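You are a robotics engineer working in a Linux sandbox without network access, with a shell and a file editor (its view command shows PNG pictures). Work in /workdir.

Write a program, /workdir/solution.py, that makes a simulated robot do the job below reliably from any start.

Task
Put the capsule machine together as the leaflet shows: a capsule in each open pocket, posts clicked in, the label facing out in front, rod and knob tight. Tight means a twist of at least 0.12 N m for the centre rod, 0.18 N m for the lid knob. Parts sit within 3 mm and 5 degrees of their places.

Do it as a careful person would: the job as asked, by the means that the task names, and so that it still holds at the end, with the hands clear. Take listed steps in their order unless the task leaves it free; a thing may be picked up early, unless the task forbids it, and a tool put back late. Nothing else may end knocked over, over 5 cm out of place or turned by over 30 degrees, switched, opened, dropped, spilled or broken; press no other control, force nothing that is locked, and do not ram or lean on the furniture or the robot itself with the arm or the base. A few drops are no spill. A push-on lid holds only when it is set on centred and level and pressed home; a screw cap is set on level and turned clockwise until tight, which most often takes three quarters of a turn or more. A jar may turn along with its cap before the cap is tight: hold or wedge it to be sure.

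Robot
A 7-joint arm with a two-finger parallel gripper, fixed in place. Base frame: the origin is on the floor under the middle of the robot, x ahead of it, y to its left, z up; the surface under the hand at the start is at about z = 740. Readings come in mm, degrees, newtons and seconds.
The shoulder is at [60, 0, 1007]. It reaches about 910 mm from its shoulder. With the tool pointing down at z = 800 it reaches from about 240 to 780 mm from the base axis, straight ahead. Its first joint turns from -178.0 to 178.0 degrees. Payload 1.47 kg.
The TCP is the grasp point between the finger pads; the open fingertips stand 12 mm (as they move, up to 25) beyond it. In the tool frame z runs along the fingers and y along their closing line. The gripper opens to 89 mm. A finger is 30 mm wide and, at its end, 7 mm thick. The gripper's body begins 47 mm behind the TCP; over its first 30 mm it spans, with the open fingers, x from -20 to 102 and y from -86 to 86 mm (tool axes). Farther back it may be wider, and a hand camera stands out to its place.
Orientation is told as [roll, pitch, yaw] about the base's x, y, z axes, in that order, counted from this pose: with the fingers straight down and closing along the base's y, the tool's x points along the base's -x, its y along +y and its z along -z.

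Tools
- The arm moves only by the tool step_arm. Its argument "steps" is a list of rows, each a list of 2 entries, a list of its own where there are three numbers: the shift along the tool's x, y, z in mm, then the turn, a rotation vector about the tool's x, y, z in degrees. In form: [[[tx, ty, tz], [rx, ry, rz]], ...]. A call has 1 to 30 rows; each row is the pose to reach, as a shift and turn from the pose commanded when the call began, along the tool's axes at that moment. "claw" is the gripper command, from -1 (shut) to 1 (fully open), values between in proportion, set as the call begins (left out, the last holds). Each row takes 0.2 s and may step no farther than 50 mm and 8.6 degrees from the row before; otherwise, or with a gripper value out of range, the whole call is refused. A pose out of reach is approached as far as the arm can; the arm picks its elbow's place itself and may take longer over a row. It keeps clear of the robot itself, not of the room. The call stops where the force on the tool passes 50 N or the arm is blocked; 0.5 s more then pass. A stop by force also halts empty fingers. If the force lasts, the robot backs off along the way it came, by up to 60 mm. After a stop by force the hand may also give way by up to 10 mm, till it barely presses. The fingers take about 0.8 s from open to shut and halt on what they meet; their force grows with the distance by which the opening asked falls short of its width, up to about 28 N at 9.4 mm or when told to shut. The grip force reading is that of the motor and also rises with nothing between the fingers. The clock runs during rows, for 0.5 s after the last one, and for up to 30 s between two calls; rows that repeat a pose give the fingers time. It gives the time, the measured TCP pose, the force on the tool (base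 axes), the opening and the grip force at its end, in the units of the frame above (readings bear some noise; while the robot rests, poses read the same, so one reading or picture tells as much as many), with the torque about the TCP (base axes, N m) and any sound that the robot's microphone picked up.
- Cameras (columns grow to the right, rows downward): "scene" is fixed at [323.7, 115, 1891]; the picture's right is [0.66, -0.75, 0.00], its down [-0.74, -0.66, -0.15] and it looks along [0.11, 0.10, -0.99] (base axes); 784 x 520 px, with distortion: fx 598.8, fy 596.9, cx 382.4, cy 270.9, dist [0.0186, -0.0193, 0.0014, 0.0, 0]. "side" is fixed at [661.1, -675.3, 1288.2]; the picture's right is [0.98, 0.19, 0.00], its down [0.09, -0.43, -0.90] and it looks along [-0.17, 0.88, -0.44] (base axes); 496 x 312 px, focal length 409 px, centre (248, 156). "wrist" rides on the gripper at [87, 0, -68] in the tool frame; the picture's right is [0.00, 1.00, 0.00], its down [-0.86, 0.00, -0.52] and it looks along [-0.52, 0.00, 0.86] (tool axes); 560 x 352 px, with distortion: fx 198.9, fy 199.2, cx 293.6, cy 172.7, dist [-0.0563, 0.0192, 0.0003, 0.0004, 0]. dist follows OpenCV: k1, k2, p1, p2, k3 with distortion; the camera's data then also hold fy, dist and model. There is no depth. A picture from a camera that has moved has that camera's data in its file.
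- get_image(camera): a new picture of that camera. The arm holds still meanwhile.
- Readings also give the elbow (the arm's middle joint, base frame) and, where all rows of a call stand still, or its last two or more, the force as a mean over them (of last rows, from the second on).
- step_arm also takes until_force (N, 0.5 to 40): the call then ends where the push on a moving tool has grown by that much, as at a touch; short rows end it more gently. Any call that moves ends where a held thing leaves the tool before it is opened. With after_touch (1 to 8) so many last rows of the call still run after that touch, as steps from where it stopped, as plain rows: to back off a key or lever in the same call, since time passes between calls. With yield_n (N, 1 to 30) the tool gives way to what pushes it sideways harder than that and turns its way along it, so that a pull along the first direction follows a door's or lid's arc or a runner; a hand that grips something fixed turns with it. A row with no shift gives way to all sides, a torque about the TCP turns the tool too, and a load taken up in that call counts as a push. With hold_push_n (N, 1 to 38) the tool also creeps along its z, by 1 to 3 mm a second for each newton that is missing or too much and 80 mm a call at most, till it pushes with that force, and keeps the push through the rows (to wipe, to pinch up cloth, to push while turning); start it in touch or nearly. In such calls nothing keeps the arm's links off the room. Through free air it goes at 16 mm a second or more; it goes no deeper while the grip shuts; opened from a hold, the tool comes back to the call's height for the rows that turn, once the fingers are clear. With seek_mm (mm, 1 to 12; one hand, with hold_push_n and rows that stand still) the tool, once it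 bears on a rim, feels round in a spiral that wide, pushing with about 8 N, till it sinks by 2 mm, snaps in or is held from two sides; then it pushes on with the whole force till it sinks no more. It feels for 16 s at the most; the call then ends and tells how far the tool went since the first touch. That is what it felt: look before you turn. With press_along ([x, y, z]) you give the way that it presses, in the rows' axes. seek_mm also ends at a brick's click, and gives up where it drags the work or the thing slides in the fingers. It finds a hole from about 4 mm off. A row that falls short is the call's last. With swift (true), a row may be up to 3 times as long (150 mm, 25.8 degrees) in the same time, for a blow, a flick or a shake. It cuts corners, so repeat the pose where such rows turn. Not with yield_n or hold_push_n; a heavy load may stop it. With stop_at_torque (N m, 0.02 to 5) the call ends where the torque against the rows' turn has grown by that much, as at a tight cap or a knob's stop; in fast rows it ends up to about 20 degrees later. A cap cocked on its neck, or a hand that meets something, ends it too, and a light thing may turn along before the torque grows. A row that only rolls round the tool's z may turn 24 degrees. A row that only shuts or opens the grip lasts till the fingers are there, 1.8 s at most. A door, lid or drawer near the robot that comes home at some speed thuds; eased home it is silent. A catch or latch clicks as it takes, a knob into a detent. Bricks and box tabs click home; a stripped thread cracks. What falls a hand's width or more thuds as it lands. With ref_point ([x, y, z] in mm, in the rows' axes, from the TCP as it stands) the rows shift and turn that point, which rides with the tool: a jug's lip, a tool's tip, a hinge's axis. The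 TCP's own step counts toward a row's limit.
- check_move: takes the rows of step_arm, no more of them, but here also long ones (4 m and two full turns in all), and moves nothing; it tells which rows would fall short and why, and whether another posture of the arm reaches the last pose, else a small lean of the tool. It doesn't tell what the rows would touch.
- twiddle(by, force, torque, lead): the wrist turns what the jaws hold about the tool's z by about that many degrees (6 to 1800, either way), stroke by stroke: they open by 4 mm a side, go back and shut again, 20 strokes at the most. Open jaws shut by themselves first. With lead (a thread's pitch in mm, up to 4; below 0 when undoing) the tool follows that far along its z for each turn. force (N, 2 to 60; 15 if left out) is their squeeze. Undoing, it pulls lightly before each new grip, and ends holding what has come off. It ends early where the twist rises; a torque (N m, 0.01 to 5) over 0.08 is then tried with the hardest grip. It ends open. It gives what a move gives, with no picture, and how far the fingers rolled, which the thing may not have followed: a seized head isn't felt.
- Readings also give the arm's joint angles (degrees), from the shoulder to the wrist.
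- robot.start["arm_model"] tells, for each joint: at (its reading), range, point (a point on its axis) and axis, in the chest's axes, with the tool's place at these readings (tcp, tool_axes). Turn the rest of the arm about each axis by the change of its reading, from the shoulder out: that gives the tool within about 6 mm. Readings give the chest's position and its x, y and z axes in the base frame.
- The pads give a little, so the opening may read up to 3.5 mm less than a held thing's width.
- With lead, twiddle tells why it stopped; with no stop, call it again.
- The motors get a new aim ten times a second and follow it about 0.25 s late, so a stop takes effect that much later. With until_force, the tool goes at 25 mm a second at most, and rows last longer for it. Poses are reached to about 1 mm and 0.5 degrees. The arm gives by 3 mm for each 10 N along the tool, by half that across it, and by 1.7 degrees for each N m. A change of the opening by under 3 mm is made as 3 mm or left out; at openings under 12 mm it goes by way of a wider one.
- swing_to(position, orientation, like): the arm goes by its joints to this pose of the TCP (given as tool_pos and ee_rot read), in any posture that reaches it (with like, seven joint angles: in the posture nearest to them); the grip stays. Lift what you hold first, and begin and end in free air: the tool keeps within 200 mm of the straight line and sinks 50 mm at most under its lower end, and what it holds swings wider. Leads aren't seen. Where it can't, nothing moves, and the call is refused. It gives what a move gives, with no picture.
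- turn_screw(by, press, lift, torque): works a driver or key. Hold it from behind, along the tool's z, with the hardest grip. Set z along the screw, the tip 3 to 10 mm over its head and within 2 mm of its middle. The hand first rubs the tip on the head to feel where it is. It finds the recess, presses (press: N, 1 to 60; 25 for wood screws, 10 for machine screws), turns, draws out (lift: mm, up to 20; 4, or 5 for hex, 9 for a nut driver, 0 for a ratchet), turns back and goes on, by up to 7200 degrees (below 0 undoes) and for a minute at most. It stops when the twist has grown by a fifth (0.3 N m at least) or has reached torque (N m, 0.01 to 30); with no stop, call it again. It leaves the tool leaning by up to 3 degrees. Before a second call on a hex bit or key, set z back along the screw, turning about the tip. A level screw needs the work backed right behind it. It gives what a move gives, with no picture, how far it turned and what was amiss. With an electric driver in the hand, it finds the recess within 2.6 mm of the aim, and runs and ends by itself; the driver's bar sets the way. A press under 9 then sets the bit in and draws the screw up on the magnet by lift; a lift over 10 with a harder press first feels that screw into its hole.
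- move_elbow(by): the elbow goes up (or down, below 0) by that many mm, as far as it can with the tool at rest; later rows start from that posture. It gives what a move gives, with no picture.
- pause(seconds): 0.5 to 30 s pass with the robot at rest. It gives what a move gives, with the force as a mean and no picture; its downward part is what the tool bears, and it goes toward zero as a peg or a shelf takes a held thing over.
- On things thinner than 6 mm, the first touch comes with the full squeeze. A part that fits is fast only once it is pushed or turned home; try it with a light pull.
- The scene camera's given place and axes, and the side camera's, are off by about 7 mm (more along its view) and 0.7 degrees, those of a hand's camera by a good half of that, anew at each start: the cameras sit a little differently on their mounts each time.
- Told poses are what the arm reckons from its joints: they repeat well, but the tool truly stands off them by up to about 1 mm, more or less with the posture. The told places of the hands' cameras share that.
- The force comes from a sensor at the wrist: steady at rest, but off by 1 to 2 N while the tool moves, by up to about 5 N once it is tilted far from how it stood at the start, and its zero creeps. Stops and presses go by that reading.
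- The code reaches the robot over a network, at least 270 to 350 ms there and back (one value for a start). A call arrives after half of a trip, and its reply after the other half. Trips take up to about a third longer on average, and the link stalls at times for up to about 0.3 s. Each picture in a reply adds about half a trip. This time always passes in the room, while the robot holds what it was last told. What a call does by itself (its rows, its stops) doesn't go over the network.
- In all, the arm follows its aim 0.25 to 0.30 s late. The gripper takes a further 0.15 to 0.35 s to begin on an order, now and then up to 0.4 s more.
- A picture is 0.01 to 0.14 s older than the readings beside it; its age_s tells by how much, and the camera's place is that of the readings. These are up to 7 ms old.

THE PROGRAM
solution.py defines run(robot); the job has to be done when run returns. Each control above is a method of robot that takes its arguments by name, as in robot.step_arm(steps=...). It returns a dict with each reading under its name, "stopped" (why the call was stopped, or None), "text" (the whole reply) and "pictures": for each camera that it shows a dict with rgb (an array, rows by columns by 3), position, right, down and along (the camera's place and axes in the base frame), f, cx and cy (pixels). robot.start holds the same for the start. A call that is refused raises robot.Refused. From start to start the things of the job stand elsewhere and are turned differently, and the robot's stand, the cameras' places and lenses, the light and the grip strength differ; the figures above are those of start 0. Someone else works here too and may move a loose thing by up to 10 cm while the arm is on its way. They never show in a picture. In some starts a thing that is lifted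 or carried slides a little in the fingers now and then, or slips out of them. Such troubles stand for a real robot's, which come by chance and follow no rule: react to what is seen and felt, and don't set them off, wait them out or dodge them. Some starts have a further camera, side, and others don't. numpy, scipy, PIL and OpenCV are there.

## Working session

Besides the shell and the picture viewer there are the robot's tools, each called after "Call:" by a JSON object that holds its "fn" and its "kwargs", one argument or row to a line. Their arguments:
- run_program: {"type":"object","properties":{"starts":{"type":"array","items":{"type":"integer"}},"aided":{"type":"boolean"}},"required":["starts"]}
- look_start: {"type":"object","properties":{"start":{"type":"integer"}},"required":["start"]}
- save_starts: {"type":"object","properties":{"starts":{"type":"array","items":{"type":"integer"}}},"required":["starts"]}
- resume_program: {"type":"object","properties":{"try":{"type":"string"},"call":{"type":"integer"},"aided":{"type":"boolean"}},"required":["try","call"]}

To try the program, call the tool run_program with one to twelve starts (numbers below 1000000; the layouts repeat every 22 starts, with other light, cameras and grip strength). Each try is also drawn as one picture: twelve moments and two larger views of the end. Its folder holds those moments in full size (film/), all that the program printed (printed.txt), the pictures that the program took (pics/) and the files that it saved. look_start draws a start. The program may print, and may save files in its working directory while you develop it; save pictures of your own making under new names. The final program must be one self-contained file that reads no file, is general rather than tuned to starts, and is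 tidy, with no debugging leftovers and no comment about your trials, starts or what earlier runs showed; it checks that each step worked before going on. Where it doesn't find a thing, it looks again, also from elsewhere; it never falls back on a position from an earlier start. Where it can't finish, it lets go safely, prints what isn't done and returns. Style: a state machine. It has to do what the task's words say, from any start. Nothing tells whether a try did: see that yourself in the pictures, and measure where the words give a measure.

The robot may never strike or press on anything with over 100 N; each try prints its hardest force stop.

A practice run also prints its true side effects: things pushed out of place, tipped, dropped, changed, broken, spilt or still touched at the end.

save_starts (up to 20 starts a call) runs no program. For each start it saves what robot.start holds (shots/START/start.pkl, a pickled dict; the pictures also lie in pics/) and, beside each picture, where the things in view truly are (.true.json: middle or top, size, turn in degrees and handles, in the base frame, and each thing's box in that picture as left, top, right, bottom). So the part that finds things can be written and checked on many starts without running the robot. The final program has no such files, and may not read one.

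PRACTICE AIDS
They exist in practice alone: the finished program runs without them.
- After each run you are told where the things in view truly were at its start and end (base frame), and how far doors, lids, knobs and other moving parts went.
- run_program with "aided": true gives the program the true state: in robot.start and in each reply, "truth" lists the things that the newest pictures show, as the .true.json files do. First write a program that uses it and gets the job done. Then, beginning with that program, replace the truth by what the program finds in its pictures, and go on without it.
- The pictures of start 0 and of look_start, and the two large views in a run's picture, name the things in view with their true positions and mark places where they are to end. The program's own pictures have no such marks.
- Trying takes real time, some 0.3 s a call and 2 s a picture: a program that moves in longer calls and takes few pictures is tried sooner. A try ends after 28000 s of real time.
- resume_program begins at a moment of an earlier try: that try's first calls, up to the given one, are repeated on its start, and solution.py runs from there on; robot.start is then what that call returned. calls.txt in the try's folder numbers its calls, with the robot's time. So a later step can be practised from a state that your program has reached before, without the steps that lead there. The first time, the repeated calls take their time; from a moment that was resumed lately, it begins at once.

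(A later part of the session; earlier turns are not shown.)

```bash
cd /workdir; cat dev/src/4_find.py dev/src/5_arm.py
```

```text
# ---------------------------------------------------------------- finding things on the table

ON_TABLE = (5, 5, 0, 0, 0, 5)
ANY_WAY = (5, 5, 5, 8, 8, 8)
# The height and the least and greatest area of the patch of colour that gives a thing away.
PATCHES = {BODY: (80, 12000, 60000), RACK: (22, 12000, 70000), LID: (12, 9000, 40000),
           WHEEL: (10, 2500, 14000), DECK: (5, 5000, 19000), BRUSH: (19, 1000, 6000),
           STAND: (8, 500, 10000), DRAWER: (30, 1400, 8000), CAPSULE: (24, 80, 1100),
           MECHANISM: (52, 350, 4500), KNOB: (22, 120, 1300)}


def resting_poses(shape, point):
    """The ways in which a thing may lie at a point, and how far a fit may stray from them."""
    if shape is not BRUSH:
        return all_turns(shape, point), ON_TABLE
    leans = [frame(z=z, pitch=pitch) @ frame(z=-19) for z, pitch in ((15, -26), (22, 0), (19, 28))]
    return [pose @ lean for pose in all_turns(shape, point) for lean in leans], ANY_WAY


def table_outline(pictures):
    corners = []
    for picture in pictures:
        mask = cv2.morphologyEx(picture.colours["green"] & picture.clear, cv2.MORPH_OPEN, np.ones((7, 7)))
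        for contour in cv2.findContours(mask, cv2.RETR_EXTERNAL, cv2.CHAIN_APPROX_SIMPLE)[0]:
            if cv2.contourArea(contour) > 0.02 * mask.size:
                corners.extend(picture.on_level(contour, TABLE)[:, :2])
    return cv2.convexHull(np.array(corners, np.float32)) if corners else None


def inside(table, point):
    """How far a point lies within the table's edge."""
    return cv2.pointPolygonTest(table, (float(point[0]), float(point[1])), True)


def sightings(pictures, shape, table, others):
    """Poses and qualities of all that looks like a shape and is none of others, the best first."""
    height, smallest, largest = PATCHES[shape]
    seeds, found = [], []
    for picture in pictures:
        for seed in picture.blobs(next(iter(shape.paints)), TABLE + height, smallest, largest):
            ray = seed + np.arange(-12, 300, 4)[:, None] * unit(picture.pose[:3, 3] - seed)
            if inside(table, seed) > -15 and distance_to(ray, others).min() > 1:
                seeds.append((unit(seed - picture.pose[:3, 3])[2], seed))
    tried = []
    for _, seed in sorted(seeds, key=lambda entry: entry[0])[:12]:
        views = by_view(pictures, seed)
        if not views or any(np.linalg.norm((seed - point)[:2]) < near for point, near in tried):
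            continue
        poses, spread = resting_poses(shape, seed)
        span = 40 if shape is STAND else np.clip(0.25 * shape.radius, 8, 30)
        pose, quality = locate(views, shape, poses, span, spread, others, keep=8 if shape is BRUSH else 3)
        tried.append((seed, max(span / 2, 0.6 * shape.radius * (quality > 0.6))))
        found.append((pose, quality))
    distinct = []
    for pose, quality in sorted(found, key=lambda entry: -entry[1]):
        if all(gap(pose, other)[0] > 20 for other, _ in distinct):
            distinct.append((pose, quality))
    return distinct


def facing_front(pictures, body):
    """Of the body's four look-alike turns, the one with the notch in the front wall."""
    def mismatch(pose):
        notch = Shape(BODY.solids, [outline(oblong(24, 9.5, -30, -70.5), 100, 2)])
        along = abs(notch.edges[:, 3]) > 0.5
        supports = []
        for chosen in (along, ~along):
            part = Shape(BODY.solids, [notch.edges[chosen]])
            supports.append(refine(pictures, part, pose, (0.1, 0.1, 0, 0, 0, 0), reaches=(1.2,))[1])
        return supports[0] - supports[1]
    return min((body @ frame(yaw=turn) for turn in (0, 90, 180, 270)), key=mismatch)


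def find_leaflet(pictures, table, shoulder):
    """The pose of the standing leaflet, from the long straight foot of its white sheet."""
    best = None, 0.4
    for picture in pictures:
        mask = cv2.morphologyEx(picture.colours["pale"] & picture.clear, cv2.MORPH_CLOSE, np.ones((7, 7)))
        for contour in cv2.findContours(mask, cv2.RETR_LIST, cv2.CHAIN_APPROX_SIMPLE)[0]:
            corners = picture.on_level(cv2.approxPolyDP(contour, 3, True), TABLE + 5)
            for a, b in zip(corners, np.roll(corners, 1, 0)):
                if not 140 < np.linalg.norm(b - a) < 450 or min(inside(table, a), inside(table, b)) < 20:
                    continue
                if np.cross(b - a, a - shoulder)[2] < 0:
                    a, b = b, a
                along = unit(b - a)
                yaw = np.degrees(np.arctan2(along[1], along[0]))
                poses = [frame(*middle[:2], TABLE, yaw) for middle in (a + 210 * along, b - 210 * along)]
                views = [picture, *(p for p in pictures if p is not picture)]
                best = max(best, locate(views, LEAFLET, poses, 12), key=lambda entry: entry[1])
    return best[0]


def label_share(pictures, pane):
    """How much of the label's yellow shows on a pane's -y side, whichever way the pane leans."""
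    shares = [0.0]
    for picture, lean in itertools.product(pictures, (-PANE_LEAN, PANE_LEAN)):
        points = carry(pane @ frame(roll=lean), LABEL)
        if unit(picture.pose[:3, 3] - points.mean(0)) @ pane[:3, 1] < -0.25:
            yellow = picture.colours["yellow"] & picture.clear
            shares.append(picture.lookup(yellow, picture.project(points)).mean())
    return max(shares)




# ---------------------------------------------------------------- finding a part that has fallen

def table_grid(table, pitch, margin):
    low, high = table.min((0, 1)), table.max((0, 1))
    points = itertools.product(np.arange(low[0], high[0], pitch), np.arange(low[1], high[1], pitch), [TABLE])
    return np.array([point for point in points if inside(table, point) > margin])


def grounded(points, things):
    """Points moved up or down to the top of whatever stands there."""
    levels = TABLE + np.arange(208, -1, -2.0)
    columns = np.repeat(np.array(points, float)[:, None], len(levels), 1)
    columns[..., 2] = levels
    solid = distance_to(columns, [thing for thing in things if thing[0] not in (PANE, POST, ROD)], 1) <= 0
    solid[:, -1] = True
    return columns[np.arange(len(columns)), solid.argmax(1)]


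def unexplained(picture, things):
    """1 where a picture shows neither the hand, the leaflet nor an edge of the things."""
    mask = picture.clear.copy()
    for shape, pose in things:
        if shape is LEAFLET:
            cv2.fillConvexPoly(mask, cv2.convexHull(picture.project(carry(pose, shape.skin)).astype(np.int32)), 0)
        points, directions = visible_edges(picture, shape, pose, every=True)
        ends = picture.project(carry(pose, points[:, None] + [[-2.5], [2.5]] * directions[:, None]))
        cv2.polylines(mask, list(np.round(ends).astype(np.int32)), False, 0, 2)
    return mask


def match_scores(pictures, maps, shape, poses):
    """How well each of many poses matches the pictures' edge maps and colours."""
    edges, total = thinned(shape.all_edges, 60).astype(np.float32), 0.0
    for picture, image in zip(pictures, maps):
        to_camera = (inverse(picture.pose) @ poses).astype(np.float32)
        turns, shifts = to_camera[:, :3, :3].transpose(0, 2, 1), to_camera[:, None, :3, 3]
        points = edges[:, :3] @ turns + shifts
        normals = unit(np.cross(edges[:, 3:6] @ turns, points))
        layer = np.round(np.arctan2(normals[..., 1], normals[..., 0]) / np.pi * DIRECTIONS).astype(int)
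        total += picture.lookup(image, picture.pixels(points + edges[:, 6:7] * normals), layer % DIRECTIONS).mean(1)
        for colour, painted in shape.paints.items():
            pixels = picture.pixels(thinned(painted, 10).astype(np.float32) @ turns + shifts)
            total += 0.3 / len(shape.paints) * picture.lookup(picture.colours[colour], pixels).mean(1)
    return total


def strewn(shape, seeds, random):
    """For each seed a pose that rests at its level, on a face or leaning on an edge."""
    count = len(seeds)
    angles = np.c_[random.uniform(0, 360, count), random.uniform(-45, 45, count) * random.integers(0, 2, count)]
    faces = Rotation.create_group("O").as_matrix()[random.integers(0, 24, count)]
    turns = Rotation.from_euler("ZX", angles, degrees=True).as_matrix() @ faces
    poses = np.tile(np.eye(4), (count, 1, 1))
    poses[:, :3, :3] = turns
    poses[:, :3, 3] = seeds - (turns @ random.choice(shape.all_edges, count)[:, :3, None])[..., 0]
    poses[:, 2, 3] = seeds[:, 2] - (turns[:, 2] @ shape.skin.T).min(1)
    return poses


def jostled(shape, poses, size, random):
    """Poses moved at random so that their edges shift by about size; half of them stay level."""
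    values = random.normal(0, size, (len(poses), 6)) * random.uniform(0.2, 1.2, (len(poses), 1))
    values[::2, 2:5] = 0
    moved = poses.copy()
    moved[:, :3, :3] = Rotation.from_rotvec(1.5 * values[:, 3:] / shape.radius).as_matrix() @ poses[:, :3, :3]
    moved[:, :3, 3] += values[:, :3] + (poses - moved)[:, :3, :3] @ shape.middle
    return moved


def hunt(pictures, shape, table, others, random):
    """Likely poses, the best first, of a part that may lie anywhere and in any way."""
    fresh = [np.where(unexplained(p, others), p.edge_maps, np.float32(0.12)) for p in pictures]

    @lru_cache(maxsize=1)
    def maps(size):
        kernel = np.ones((2 * size - 1, 2 * size - 1))
        return [np.array([cv2.GaussianBlur(cv2.dilate(cv2.blur(layer, (2, 2)), kernel), (0, 0), 0.6 * size)
                          for layer in layers]) for layers in fresh]

    seeds = grounded(table_grid(table, 10, 15), others)
    odds = np.ones(len(seeds))
    for picture, layers in zip(pictures, fresh):
        signs = sum((picture.colours[colour] for colour in shape.paints), layers.max(0))
        odds *= 0.05 + picture.lookup(cv2.GaussianBlur(signs, (0, 0), 4), picture.project(seeds + 8 * UP))
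    poses, scores = [], []
    for _ in range(20):
        poses.append(strewn(shape, random.choice(seeds, 4000, p=odds / odds.sum()), random))
        scores.append(match_scores(pictures, maps(3), shape, poses[-1]))
    poses, scores = np.concatenate(poses), np.concatenate(scores)
    for size, keep in ((3, 400), (3, 250), (2, 150), (2, 100), (2, 60), (1, 40), (1, 30), (1, 20), (1, 16)):
        poses = poses[np.argsort(-scores)[:8 * keep]]
        sunk = distance_to(np.array([carry(pose, thinned(shape.skin, 40)) for pose in poses]), others, 1).min(1)
        poses = poses[np.argsort(sunk < -3 * size, kind="stable")]
        cells = np.round(np.c_[(poses[:, :3, :3] @ shape.middle + poses[:, :3, 3]) / 20, 1.5 * poses[:, :3, 2]])
        poses = poses[np.sort(np.unique(cells, axis=0, return_index=True)[1])[:keep]]
        for _ in range(2):
            brood = jostled(shape, np.repeat(poses, 24, 0), 1.6 * size, random)
            brood[::24] = poses
            scores = match_scores(pictures, maps(size), shape, brood).reshape(-1, 24)
            poses, scores = brood[24 * np.arange(len(poses)) + scores.argmax(1)], scores.max(1)
    return list(poses[np.argsort(-scores)])


def flips(shape, pose):
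    """A pose and those turned half round about the part's middle."""
    middle = frame(*shape.middle)
    return [pose @ middle @ frame(yaw=yaw, roll=roll) @ inverse(middle) for roll in (0, 180) for yaw in (0, 180)]
# ---------------------------------------------------------------- the arm

WIDE_OPEN = 88.8
TRAVEL_ROOM = 30.0


class Setback(Exception):
    """A step did not go as it should."""


class Kinematics:
    """The arm's joints, for many poses at a time."""

    def __init__(self, start):
        model = start["arm_model"]
        chest, tool = np.eye(4), np.eye(4)
        chest[:3] = np.c_[np.transpose(start["chest axes"]), start["chest position"]]
        tool[:3] = np.c_[np.transpose(model["tool_axes"]), model["tcp"]]
        self.tool = chest @ tool
        self.rest, self.limits = np.array(model["at"]), np.array(model["range"])
        self.points = carry(chest, model["point"])
        self.axes = unit(np.array(model["axis"]) @ chest[:3, :3].T)
        self.shoulder = self.points[0]

    def azimuth(self, point):
        away = point - self.shoulder
        return np.degrees(np.arctan2(away[..., 1], away[..., 0]))

    def forward(self, joints):
        """Tool poses, and a point and the direction of each joint's axis."""
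        turn, shift = np.tile(np.eye(3), (len(joints), 1, 1)), np.zeros((len(joints), 3))
        points, axes = [], []
        for point, axis, angles in zip(self.points, self.axes, (joints - self.rest).T):
            points.append(turn @ point + shift)
            axes.append(turn @ axis)
            turn = turn @ Rotation.from_rotvec(np.outer(angles, axis), degrees=True).as_matrix()
            shift = points[-1] - turn @ point
        poses = np.tile(np.eye(4), (len(joints), 1, 1))
        poses[:, :3, :3], poses[:, :3, 3] = turn, shift
        return poses @ self.tool, np.stack(points, 1), np.stack(axes, 1)

    def solve(self, poses):
        """Joint angles with the elbow up, and how many degrees they keep from their limits."""
        poses = np.array(poses)
        joints = np.tile([0.0, 20, 0, 100, 0, 60, 0], (len(poses), 1))
        joints[:, 0] = self.azimuth(poses[:, :3, 3] - 200 * poses[:, :3, 2])
        yaws = np.arctan2(-poses[:, 1, 0] - poses[:, 0, 1], poses[:, 1, 1] - poses[:, 0, 0])
        joints[:, 6] = (joints[:, 0] - np.degrees(yaws)) % 360 - 180
        free = [0, 1, 3, 4, 5, 6]
        for _ in range(25):
            now, points, axes = self.forward(joints)
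            turn = Rotation.from_matrix(poses[:, :3, :3] @ now[:, :3, :3].transpose(0, 2, 1)).as_rotvec()
            miss = np.c_[(poses - now)[:, :3, 3] / 300, turn]
            if abs(miss).max() < 1e-3:
                break
            slopes = np.dstack([np.cross(axes, now[:, None, :3, 3] - points) / 300, axes])[:, free]
            stiffness = slopes @ slopes.transpose(0, 2, 1) + 1e-4 * np.eye(6)
            step = np.degrees(np.linalg.solve(stiffness, slopes @ miss[..., None])[..., 0])
            joints[:, free] += step / np.maximum(abs(step).max(1, keepdims=True) / 20, 1)
            joints[:, 3] = np.maximum(joints[:, 3], 28)
        joints[:, 6] = (joints[:, 6] + 180) % 360 - 180
        low, high = self.limits.T.copy()
        low[3], low[5] = 34, 10    # short of a stretched elbow and of a stretched wrist
        margin = np.minimum(joints - low, high - joints).min(1) - 2
        return joints, np.where(abs(miss).max(1) < 3e-3, margin, -99.0)

    def room(self, joints, things):
        """Distance from the wrist and the forearm to things and to the table."""
        _, points, axes = self.forward(joints)
        wrist, flange = points[:, 5], points[:, 6]
        middles = np.stack([*(wrist - k * axes[:, 4] for k in range(0, 300, 60)),
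                            *(flange - k * axes[:, 6] for k in (0, 50, 100)),
                            *(wrist + k * axes[:, 5] for k in (-40, 40))], 1)
        return np.minimum(distance_to(middles, things), middles[..., 2] - TABLE).min(1) - 55


def room_for(points, tools, things):
    """For each tool pose, the distance from points that ride on it to things and to the table."""
    tools = np.array(tools)
    moved = points @ tools[:, :3, :3].transpose(0, 2, 1) + tools[:, None, :3, 3]
    return np.minimum(distance_to(moved, things, TRAVEL_ROOM + 5), moved[..., 2] - TABLE).min(1)


class Arm:
    def __init__(self, robot):
        self.robot = robot
        self.kinematics = Kinematics(robot.start)
        self.gripped = 0.0    # the width of the part that is being carried
        self.sounds = ""
        self.take_note(robot.start)
        self.aim = self.pose    # the commanded pose, from which rows count
        self.camera = Camera()
        self.camera.mount = inverse(self.pose) @ Picture(robot.start["pictures"]["wrist"], self.camera).told

    def take_note(self, reply):
        self.reply = reply
        self.pose = frame(*reply["tool_pos"], *reply["ee_rot"][::-1]) @ POINT_DOWN
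        self.joints = np.array(reply["joint angles"])
        self.opening = reply["gripper_width"]
        self.stopped = reply["stopped"] or ""
        self.sounds += " ".join(line for line in reply["text"].splitlines() if line.startswith("heard"))
        if self.gripped and ("left the tool" in self.stopped or self.opening < 0.4 * self.gripped):
            self.gripped, self.aim = 0.0, self.pose
            raise Setback("it slipped out of the fingers")

    def picture(self):
        return Picture(self.robot.get_image(camera="wrist")["pictures"]["wrist"], self.camera, self.opening)

    def follow(self, poses, opening=None, **options):
        """Goes through poses and tells whether it got to the last without being stopped."""
        if opening is not None:
            options["claw"] = float(np.clip(2 * opening / WIDE_OPEN - 1, -1, 1))
        for first in range(0, len(poses), 30):
            changes = [inverse(self.aim) @ pose for pose in poses[first:first + 30]]
            rows = [[change[:3, 3].round(3).tolist(), turn_of(change).round(3).tolist()] for change in changes]
            self.take_note(self.robot.step_arm(steps=rows, **options))
            self.aim = self.aim @ changes[-1]
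            distance, angle = gap(self.aim, self.pose)
            if self.stopped or "hold_push_n" in options or distance > 5 or angle > 3:
                self.aim = self.pose
                return False
        return True

    def move(self, target, step=25.0, **options):
        return self.follow(between(self.aim, target, step, 6), **options)

    def set_jaws(self, opening):
        self.follow([self.aim], opening)

    def call(self, control, **arguments):
        self.take_note(getattr(self.robot, control)(**arguments))
        self.aim = self.pose

    def torque_about(self, axis):
        """The torque on the tool about the upright line through a pose."""
        lever = (self.pose - axis)[:3, 3] / 1000
        return self.reply["moment"][2] + np.cross(lever, self.reply["ft_force"])[2]

    def swing(self, joints, target):
        """Goes by the joints, in legs short enough to stay near the straight line."""
        legs = int(abs(joints[0] - self.joints[0]) // 70) + 1
        stations = np.linspace(self.joints, joints, legs + 1)[1:]
        for station, pose in zip(stations, [*self.kinematics.forward(stations)[0][:-1], target]):
            angles = Rotation.from_matrix((pose @ POINT_DOWN)[:3, :3]).as_euler("xyz", degrees=True)
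            self.take_note(self.robot.swing_to(position=pose[:3, 3].tolist(), orientation=angles.tolist(),
                                               like=station.tolist()))
            self.aim = pose
            if self.stopped or gap(pose, self.pose)[0] > 8:
                self.aim = self.pose
                raise Setback(f"the arm was stopped on its way: {self.stopped}")

    def raised(self, pose, level):
        """A pose lifted to a level and drawn in as far as the reach demands, with its joints."""
        inward = -heading(self.kinematics.azimuth(pose[:3, 3]))
        lift = max(level - pose[2, 3], 0)
        poses = [shifted(pose, lift * UP + k * inward) for k in np.r_[0:lift + 11:10, -10:-60:-10]]
        joints, margin = self.kinematics.solve(poses)
        first = np.argmax(margin > -1)
        return (poses[first], joints[first]) if margin[first] > -1 else (None, None)

    def travel(self, target, things, load=np.zeros((0, 3))):
        """Goes to a pose over the things, as low as leaves room for the arm, the hand and its load."""
        skin = hand(self.opening).skin
        points = np.vstack([skin, load])

        def is_free(riders, a, b, wanted):
            room = room_for(riders, [a, *between(a, b, 15, 5)], things)
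            return room.min() > min(room[0], room[-1], wanted) - 1.5

        distance, angle = gap(self.aim, target)
        if distance < 120 and angle < 30 and is_free(points, self.aim, target, 15):
            near = abs(self.kinematics.solve([target])[0][0, 6] - self.joints[6]) < 90
            if near and self.move(target):
                return
        for level in min(self.aim[2, 3], target[2, 3]) + np.arange(0, 450, 25):
            (start, first), (end, last) = self.raised(self.aim, level), self.raised(target, level)
            if start is None or end is None:
                continue
            path = np.linspace(first, last, int(abs((last - first) * [3, 2, 1, 2, 1, 1, 1]).max() / 6) + 2)
            if (self.kinematics.room(path, things).min() > 15
                    and room_for(points, self.kinematics.forward(path)[0], things).min() > TRAVEL_ROOM
                    and is_free(skin, end, target, 0)):
                break
        else:
            raise Setback("there is no free way for the arm")
        if gap(self.aim, start)[0] > 1 and not self.move(start, 35):
            raise Setback(f"the arm was stopped as it rose: {self.stopped}")
        self.swing(last, end)
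        if gap(end, target)[0] > 0.1 and not self.move(target):
            raise Setback(f"the arm was stopped as it came down: {self.stopped}")

    def viewpoint(self, point, distance, yaw, things, pitches=(0, 20, 40, 55, 70)):
        """A free pose within reach that aims the camera at a point, as near to a yaw as may be."""
        options = sorted(itertools.product(range(-180, 180, 15), pitches),
                         key=lambda option: abs(option[0]) + 0.8 * abs(option[1] - pitches[0]))
        sight = frame(*carry(self.camera.mount, [0, -0.1 * distance, distance]))
        points = hand(WIDE_OPEN).skin
        for rise in (0, 50, 100, 160):
            poses = [frame(*(point + rise * UP), yaw + turn, pitch) @ POINT_DOWN @ inverse(sight)
                     for turn, pitch in options]
            for pose, joints, margin in zip(poses, *self.kinematics.solve(poses)):
                if (margin > 3 and self.kinematics.room(joints[None], things)[0] > 20
                        and room_for(points, [pose], things)[0] > 20):
                    return pose
        raise Setback("there is no place to look from")

    def look_at(self, point, distance, yaw, things, **options):
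        self.travel(self.viewpoint(point, distance, yaw, things, **options), things)
        return self.picture()
```

```bash
cd /workdir; cat dev/src/6_plan.py; sed -n 1,200p dev/src/7_job.py
```

```text
# ---------------------------------------------------------------- choosing a grip

class Handling:
    """How a shape is gripped and set in."""

    def __init__(self, widths, floor, catches, holds=(), x=0.0, draw=25, proud=0.0, torque=None):
        self.widths = widths      # the width between the jaws for each yaw of the hand, the best first
        self.floor = floor        # how low on the standing part the fingertips go
        self.catches = catches    # heights over its place at which it may catch on a rim
        self.holds = holds        # point, yaw and width of further grips, for when it lies awkwardly
        self.x = x                # where its handle is
        self.draw = draw          # how far it is first lifted straight up
        self.proud = proud        # how high it stands before it is clicked or screwed home
        self.torque = torque      # the twist, in N m, from which on it is tight


HANDLING = {
    DRAWER: Handling({0: 6, 90: 31.6}, 52, (90, 6), [((0, 0, 62), 0, 6), ((0, 0, 60), 90, 31.6),
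                                                     ((0, 0, 18), 90, 38.4)]),
    MECHANISM: Handling({0: 24.8, 180: 24.8}, 43, (58, 50), [((0, 0, 50), 0, 24.8), ((0, -10, 35), 90, 60),
                                                             ((0, 2, 48), 90, 47)]),
    DECK: Handling({yaw: 20 for yaw in range(0, 360, 90)}, 8, (6,)),
    WHEEL: Handling({0: 29}, 13, (23,)),
    BRUSH: Handling({90: 6, 270: 6, 0: 35.4, 180: 35.4}, 22, (13,),
                    [((2, 0, 30), 0, 35.4), ((0, 0, 17.7), 90, 37.8)], x=2.0),
    CAPSULE: Handling({0: 29.5}, 13.5, (10,), [((0, 0, 19), 0, 29.5)]),
    ROD: Handling({0: 7.5}, 132, (58, 51), [((0, 0, 92), 0, 7), ((0, 0, 71), 0, 22)], draw=55, proud=6.3, torque=0.12),
    POST: Handling({0: 18}, 86, (12,), [((0, 0, 95), 0, 18), ((0, 0, 60), 0, 18)], proud=2.0),
    PANE: Handling({0: 3, 180: 3}, 75, (100,), [((x, 0, 88), 0, 3) for x in (0, -50, 50)]),
    LID: Handling({yaw: 40 for yaw in range(0, 90, 15)}, 13.5, (38, 7)),
    KNOB: Handling({0: 28}, 4, (11.5,), [((0, 0, 11), 0, 28)], proud=3.7, torque=0.18),
}


class Grip:
    """The hand at a hold on a part, with the point of the pads that lies aside and inset from their tip."""

    def __init__(self, shape, hold, width, aside=0.0, inset=0.0, cost=0.0):
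        self.width, self.cost = width, cost
        self.wide, self.loose = (max(width + 14, 19), max(width + 7, 14)) if width else (0, 0)
        self.pinch = frame(aside, 0, tip_length(width) - inset)
        self.tool = hold @ POINT_DOWN @ inverse(self.pinch)
        points = carry(inverse(self.tool), shape.skin)
        self.depth = tip_length(width) - points[abs(points[:, 0]) < 25, 2].min()


@lru_cache(maxsize=None)
def grips(shape):
    """All grips that keep the hand clear of the part itself, the most trusted first."""
    handling, found = HANDLING[shape], []
    inset = min(15, (shape.height - handling.floor) / 2)
    tilts = [0] if shape is CAPSULE else range(-60, 61, 5)
    for tilt, (yaw, width) in itertools.product(tilts, handling.widths.items()):
        aside = (15 - inset) * min(1, abs(tilt) / 25)    # a leaning finger holds with its lower corner
        height = handling.floor + heading(abs(tilt)) @ [inset, 15 - aside, 0]
        cost = 0.15 * abs(tilt) + 2 * (tilt != 0) + 4 * (width != next(iter(handling.widths.values())))
        found.append(Grip(shape, frame(handling.x, 0, height, yaw, tilt), width, -np.sign(tilt) * aside, inset, cost))
    for (point, yaw, width), turn, tilt, (aside, inset) in itertools.product(
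            handling.holds, (0, 180), range(-135, 136, 15), [(0, 13), (0, 7), (-9, 6), (9, 6)]):
        if not turn or shape in (MECHANISM, BRUSH, PANE):
            cost = 12 + 0.05 * abs(tilt) + 0.2 * abs(aside) - 0.3 * inset
            found.append(Grip(shape, frame(*point, yaw + turn, tilt), width, aside, inset, cost))
    clear = [grip for grip in found if shape.distance(carry(grip.tool, hand(grip.wide).skin)).min() > 0.3
             and hand(grip.width + 2).distance(carry(inverse(grip.tool), shape.skin)).min() > 0]
    return sorted(clear, key=lambda grip: grip.cost)


def look_alikes(pose, symmetry):
    if not symmetry and tilt_of(pose) > 3:    # start a round thing from where its y axis is level
        pose = pose @ frame(yaw=np.degrees(np.arctan2(pose[2, 1], pose[2, 0])))
    return [pose @ frame(yaw=turn) for turn in np.arange(0, 360, 360 / (symmetry or 24))]


def best_station(kinematics, poses, grip, opening, rise, things):
    """Of a part's poses, the one that leaves most room to the hand as it holds, lifts and backs off."""
    best = -np.inf, None
    points = np.vstack([hand(opening).skin, hand(grip.width).skin[::3]])
    tools = np.array(poses) @ grip.tool
    poses = np.array(poses)[(tools[:, 2, :3] @ points.T).min(1) + tools[:, 2, 3] > TABLE + 0.5]
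    if not len(poses):
        return best
    paths = np.stack([*(frame(z=k * rise) @ poses @ grip.tool for k in (0, 0.5, 1)),
                      *(poses @ grip.tool @ frame(z=-k * (grip.depth + 20)) for k in (0.3, 0.6, 1))], 1)
    joints, margins = kinematics.solve(paths.reshape(-1, 4, 4))
    for pose, path, angles, margin in zip(poses, paths, joints.reshape(-1, 6, 7), margins.reshape(-1, 6)):
        if margin.min() < 0 or np.ptp(angles[:, 6]) > 90:
            continue
        ease = 0.2 * min(margin.min(), 20) - 0.005 * abs(angles[0, 6])
        if ease + 8 > best[0] and room_for(points, path[:1], things)[0] > 0.5:
            room = min(room_for(points, path, things).min(), kinematics.room(angles, things).min() - 15, 8)
            if room > 0.5 and ease + room_worth(room) > best[0]:
                best = ease + room_worth(room), pose
    return best


def room_worth(room):
    return np.interp(room, [0, 2, 8], [-4, 4, 8])


def choose_grip(kinematics, shape, sources, targets, rise, things):
    """The grip, with one of sources and one of targets, that serves best at both ends."""
    best = -np.inf, None
    for grip in grips(shape):
        if best[1] and grip.cost > min(best[1][0].cost + 10, 24 - best[0]):
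            break
        taking, source = best_station(kinematics, sources, grip, grip.wide, HANDLING[shape].draw, things)
        if taking + 12 - grip.cost > best[0]:
            giving, target = best_station(kinematics, targets, grip, grip.loose, rise, things)
            if taking + giving - grip.cost > best[0]:
                best = taking + giving - grip.cost, (grip, source, target)
    if best[1]: log(f"plan score {best[0]:.1f} grip {show(best[1][0].tool @ POINT_DOWN)} pinch {best[1][0].pinch[[0, 2], 3].round()}")  #D
    return best[1]


def free_spots(table, shoulder, things, near, count=3):
    """Points on the table with much room round them, in easy reach and not far from a point."""
    grid = table_grid(table, 25, 80)
    room = distance_to(grid + 10 * UP, things, 130)
    reach = np.linalg.norm((grid - shoulder)[:, :2], axis=1)
    worth = room - 0.08 * np.linalg.norm(grid - near, axis=1) - 0.5 * np.maximum(abs(reach - 560) - 70, 0)
    spots = []
    for _ in range(count):
        spots.append(grid[worth.argmax()])
        worth[np.linalg.norm(grid - spots[-1], axis=1) < 100] = -np.inf
    return spots


def laid_on(shape, point, attitude):
    """The pose in which a part with this attitude rests on a point."""
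    points = carry(attitude, shape.skin)
    return shifted(attitude, point - [*points[:, :2].mean(0), points[:, 2].min()])
# ---------------------------------------------------------------- the parts and where they are

DECK_TOP = 99.0
THREAD_PITCH = 1.0
SEEN = 0.45    # the least quality of a fit that counts


class Part:
    def __init__(self, name, shape, place=None, slot=None, base=None, symmetry=None):
        self.name, self.shape = name, shape
        self.place = place    # where it belongs, in the body's frame
        self.seat = place     # where it was seen to sit, in the body's frame
        self.slot = slot      # where it waits, in the rack's frame
        self.base = base      # the part with some play that it goes onto
        self.symmetry = shape.symmetry if symmetry is None else symmetry
        self.pose = None      # in the base frame, while it is not in the machine
        self.seated = False
        self.done = False


def leaflet_order():
    deck = Part("deck plate", DECK, frame(z=DECK_TOP - 5))
    wheel = Part("capsule wheel", WHEEL, frame(z=DECK_TOP), base=deck)
    lid = Part("lid", LID, frame(z=193))
    return [
        Part("coin drawer", DRAWER, frame(-32, -12, 10)),
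        Part("coin mechanism", MECHANISM, frame(-30, -72.6, 42)),
        deck,
        wheel,
        Part("brush plate", BRUSH, frame(38, 0, DECK_TOP), base=deck),
        *[Part(f"capsule {i}", CAPSULE, frame(*POCKETS[i], DECK_TOP), base=wheel) for i in (1, 2, 3)],
        Part("centre rod", ROD, frame(z=71), ROD_SLOT, base=deck),
        *[Part(f"post {i + 1}", POST, frame(*SOCKETS[i], 88), POST_SLOTS[i]) for i in range(4)],
        Part("front pane", PANE, frame(0, -71, 100), PANE_SLOTS[0], symmetry=1),
        *[Part(f"plain pane {i}", PANE, frame(yaw=90 * i) @ frame(0, -71, 100), PANE_SLOTS[i])
          for i in (1, 2, 3)],
        lid,
        Part("lid knob", KNOB, frame(z=219.5), base=lid),
    ]


def stands_on_table(pose):
    return tilt_of(pose) < 4 and abs(pose[2, 3] - TABLE) < 2.5


class Scene:
    """What is known about the things on the table."""

    def __init__(self):
        self.table = None
        self.body, self.leaflet = Part("machine body", BODY), Part("leaflet", LEAFLET)
        self.rack = Part("rack", RACK)
        self.parts = leaflet_order()
        self.everything = [self.body, self.leaflet, self.rack, Part("brush stand", STAND), *self.parts]

    def things(self, *left_out):
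        return [(p.shape, self.body.pose @ p.seat if p.seated else p.pose)
                for p in self.everything if p.pose is not None and p not in left_out]

    def place_of(self, part):
        play = part.base.seat @ inverse(part.base.place) if part.base else np.eye(4)
        return self.body.pose @ play @ part.place

    def in_rack(self, part, pose):
        return part.slot is not None and gap(pose, self.rack.pose @ part.slot)[0] < 6 and tilt_of(pose) < 7

    def riders(self, thing):
        if thing is self.rack:
            return [p for p in self.parts if not p.seated and p.pose is not None and self.in_rack(p, p.pose)]
        return [p for p in self.parts if p.seated and thing is self.body]

    def take_stock(self, pictures, shapes=tuple(PATCHES), left_out=None):
        """Finds whatever stands on the table and does not show where it is believed to be."""
        for shape, thing in itertools.product(shapes, self.everything):
            if thing.shape is not shape or thing.seated or thing is left_out:
                continue
            riders, needed = self.riders(thing), SEEN
            others = self.things(thing, left_out, *riders)
            if thing.pose is not None:
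                views = by_view(pictures, thing.pose[:3, 3])
                quality = locate(views, shape, [thing.pose], 3, others=others)[1] if views else 1.0
                if quality > SEEN:
                    continue
                needed = max(SEEN, quality + 0.2)
            found = sightings(pictures, shape, self.table, others)
            log(f"stock {thing.name} {show(found[0][0]) if found else None} q {[round(q, 2) for _, q in found[:3]]}")  #D
            if not found or found[0][1] < needed:
                continue
            pose = found[0][0]
            if thing is self.body:
                pose = facing_front(pictures, pose)
            elif riders:
                pose = min(look_alikes(pose, 2), key=lambda alike: gap(alike, thing.pose)[1])
                for rider in riders:
                    rider.pose = pose @ inverse(thing.pose) @ rider.pose
            thing.pose = pose

    def fill_rack(self, pictures):
        """Tells from the label, if that shows, which way the rack stands and where its contents are."""
        options = list(itertools.product(look_alikes(self.rack.pose, 2), PANE_SLOTS, look_alikes(np.eye(4), 2)))
        shares = [label_share(pictures, rack @ slot @ turn) for rack, slot, turn in options]
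        log(f"label {np.argmax(shares)} {np.sort(np.round(shares, 2))[-2:]}")  #D
        if max(shares) < 0.15:
            return False
        self.rack.pose, slot, turn = options[np.argmax(shares)]
        slots = [slot @ turn, *(other for other in PANE_SLOTS if other is not slot)]
        for pane, slot in zip((p for p in self.parts if p.shape is PANE), slots):
            pane.slot = slot
        for part in self.parts:
            if part.slot is not None:
                part.pose = self.rack.pose @ part.slot
        return True

    def track_body(self, pictures, part):
        """Follows small shifts of the body; tells whether it is still there, as far as that shows."""
        if part.shape in (LID, KNOB) and len(pictures) == 1:
            return True
        pose, quality = refine(pictures, BODY, self.body.pose, (2, 2, 0, 0, 0, 1), self.things(self.body),
                               reaches=(5, 3, 2, 1.5, 1.2))
        log(f"body q {quality:.2f} {show(inverse(self.body.pose) @ pose)}")  #D
        if quality > SEEN:
            self.body.pose = pose
        return quality > SEEN

    def measure(self, pictures, part, guess):
        """Fits a loose part near a pose, with as much freedom as its way of resting leaves it."""
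        shape, others = part.shape, self.things(part)
        if part.slot is not None and tilt_of(guess) < 7:
            level = TABLE + part.slot[2, 3] if self.in_rack(part, guess) else guess[2, 3]
            upright = frame(*carry(guess, [0, 0, 7])[:2], level, yaw_of(guess))
            starts = [upright @ frame(roll=lean) for lean in ((-PANE_LEAN, 0, PANE_LEAN) if shape is PANE else (0,))]
            spread = (3, 3, 0, 1, float(shape is not PANE), 2)
            fits = [refine(pictures, shape, start, spread, others, upright, (5, 3, 2, 1.5, 1.2)) for start in starts]
            pose, quality = max(fits, key=lambda fit: fit[1])
            if shape is not PANE:
                pose = frame(*carry(pose, [0, 0, shape.height - 13])[:2], upright[2, 3], yaw_of(pose))
        else:
            level = stands_on_table(guess) and shape is not BRUSH
            start = frame(*guess[:2, 3], TABLE, yaw_of(guess)) if level else guess
            middle = frame(*carry(start, shape.middle))
            starts = [middle @ frame(yaw=turn) @ inverse(middle) @ start for turn in (0, -5, 5, -10, 10)]
            pose, quality = locate(pictures, shape, starts, 8, ON_TABLE if level else ANY_WAY, others)
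        if not part.symmetry:
            pose = pose @ frame(yaw=yaw_of(inverse(pose) @ guess))
        return pose, quality

    def sits_in_place(self, pictures, part):
        """Whether the pictures show a part at its place; if so, notes just how it sits."""
        place, handling = self.place_of(part), HANDLING[part.shape]
        spread = (2, 2, 0, 0, 0, 3 * bool(part.symmetry))
        pose, quality = max((refine(pictures, part.shape, shifted(place, rise * UP), spread, self.things(part),
                                    reaches=(4, 3, 2, 1.5, 1.2)) for rise in np.arange(handling.proud, -1, -2)),
                            key=lambda fit: fit[1] - 0.03 * np.linalg.norm((fit[0] - place)[:2, 3]))
        log(f"placed q {quality:.2f} {show(inverse(place) @ pose)}", pictures, [(part.shape, pose)])  #D
        pose[2, 3] = place[2, 3]
        distance, angle = gap(pose, place)
        part.seated = quality > SEEN and distance < 3 and angle < 6
        if part.seated:
            part.seat = inverse(self.body.pose) @ pose
        return part.seated

    def search(self, pictures, part, decoys, random):
        """The likeliest pose of a part that may be anywhere, and its quality."""
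        shape, others = part.shape, self.things(part)
        masks = {picture: unexplained(picture, others) for picture in pictures}

        def judged(guess):
            views = by_view(pictures, carry(guess, shape.middle))[:3]
            if not views:
                return guess, 0.0
            pose, quality = self.measure(views, part, guess)
            points = [carry(pose, visible_edges(p, shape, pose, others)[0]) for p in views]
            own = np.concatenate([p.lookup(masks[p], p.project(shown)) for p, shown in zip(views, points)])
            quality *= min(1.0, own.sum() / (0.5 * len(own) + 10))
            quality *= np.interp(distance_to(carry(pose, shape.skin), others, 1).min(), [-6, -2], [0.3, 1])
            quality *= np.interp(carry(pose, shape.skin)[:, 2].min() - TABLE, [-6, -2], [0.3, 1])
            return pose, quality * 0.8 ** sum(gap(pose, decoy)[0] < 10 for decoy in decoys)

        if part.slot is None:
            guesses = [pose for pose, _ in sightings(pictures, shape, self.table, others)[:3]]
        else:
            guesses = [self.rack.pose @ part.slot]
        fits = [judged(guess) for guess in (*guesses, shifted(self.place_of(part), HANDLING[shape].proud * UP))]
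        if max(quality for _, quality in fits) < 0.75:
            fits += [judged(guess) for guess in hunt(pictures, shape, self.table, others, random)]
            fits += [judged(guess) for guess in flips(shape, max(fits, key=lambda fit: fit[1])[0])]
        log(f"search {[(show(p), round(q, 2)) for p, q in sorted(fits, key=lambda fit: -fit[1])[:3]]}", pictures, [(shape, max(fits, key=lambda fit: fit[1])[0])])  #D
        return max(fits, key=lambda fit: fit[1])


# ---------------------------------------------------------------- the state machine

PATIENCE = 8    # setbacks with one part before the job is given up
HOVER = 16.0    # height over the first rim at which a carried part is measured
PECKS = [np.zeros(3), *(radius * heading(360 * k / count + 180 * (k % 2))
                        for radius, count in ((0.9, 4), (1.5, 8), (2.4, 12)) for k in range(count))]


class Job:
    """Each state is a method that returns the next state; a Setback leads to the state recover."""
```

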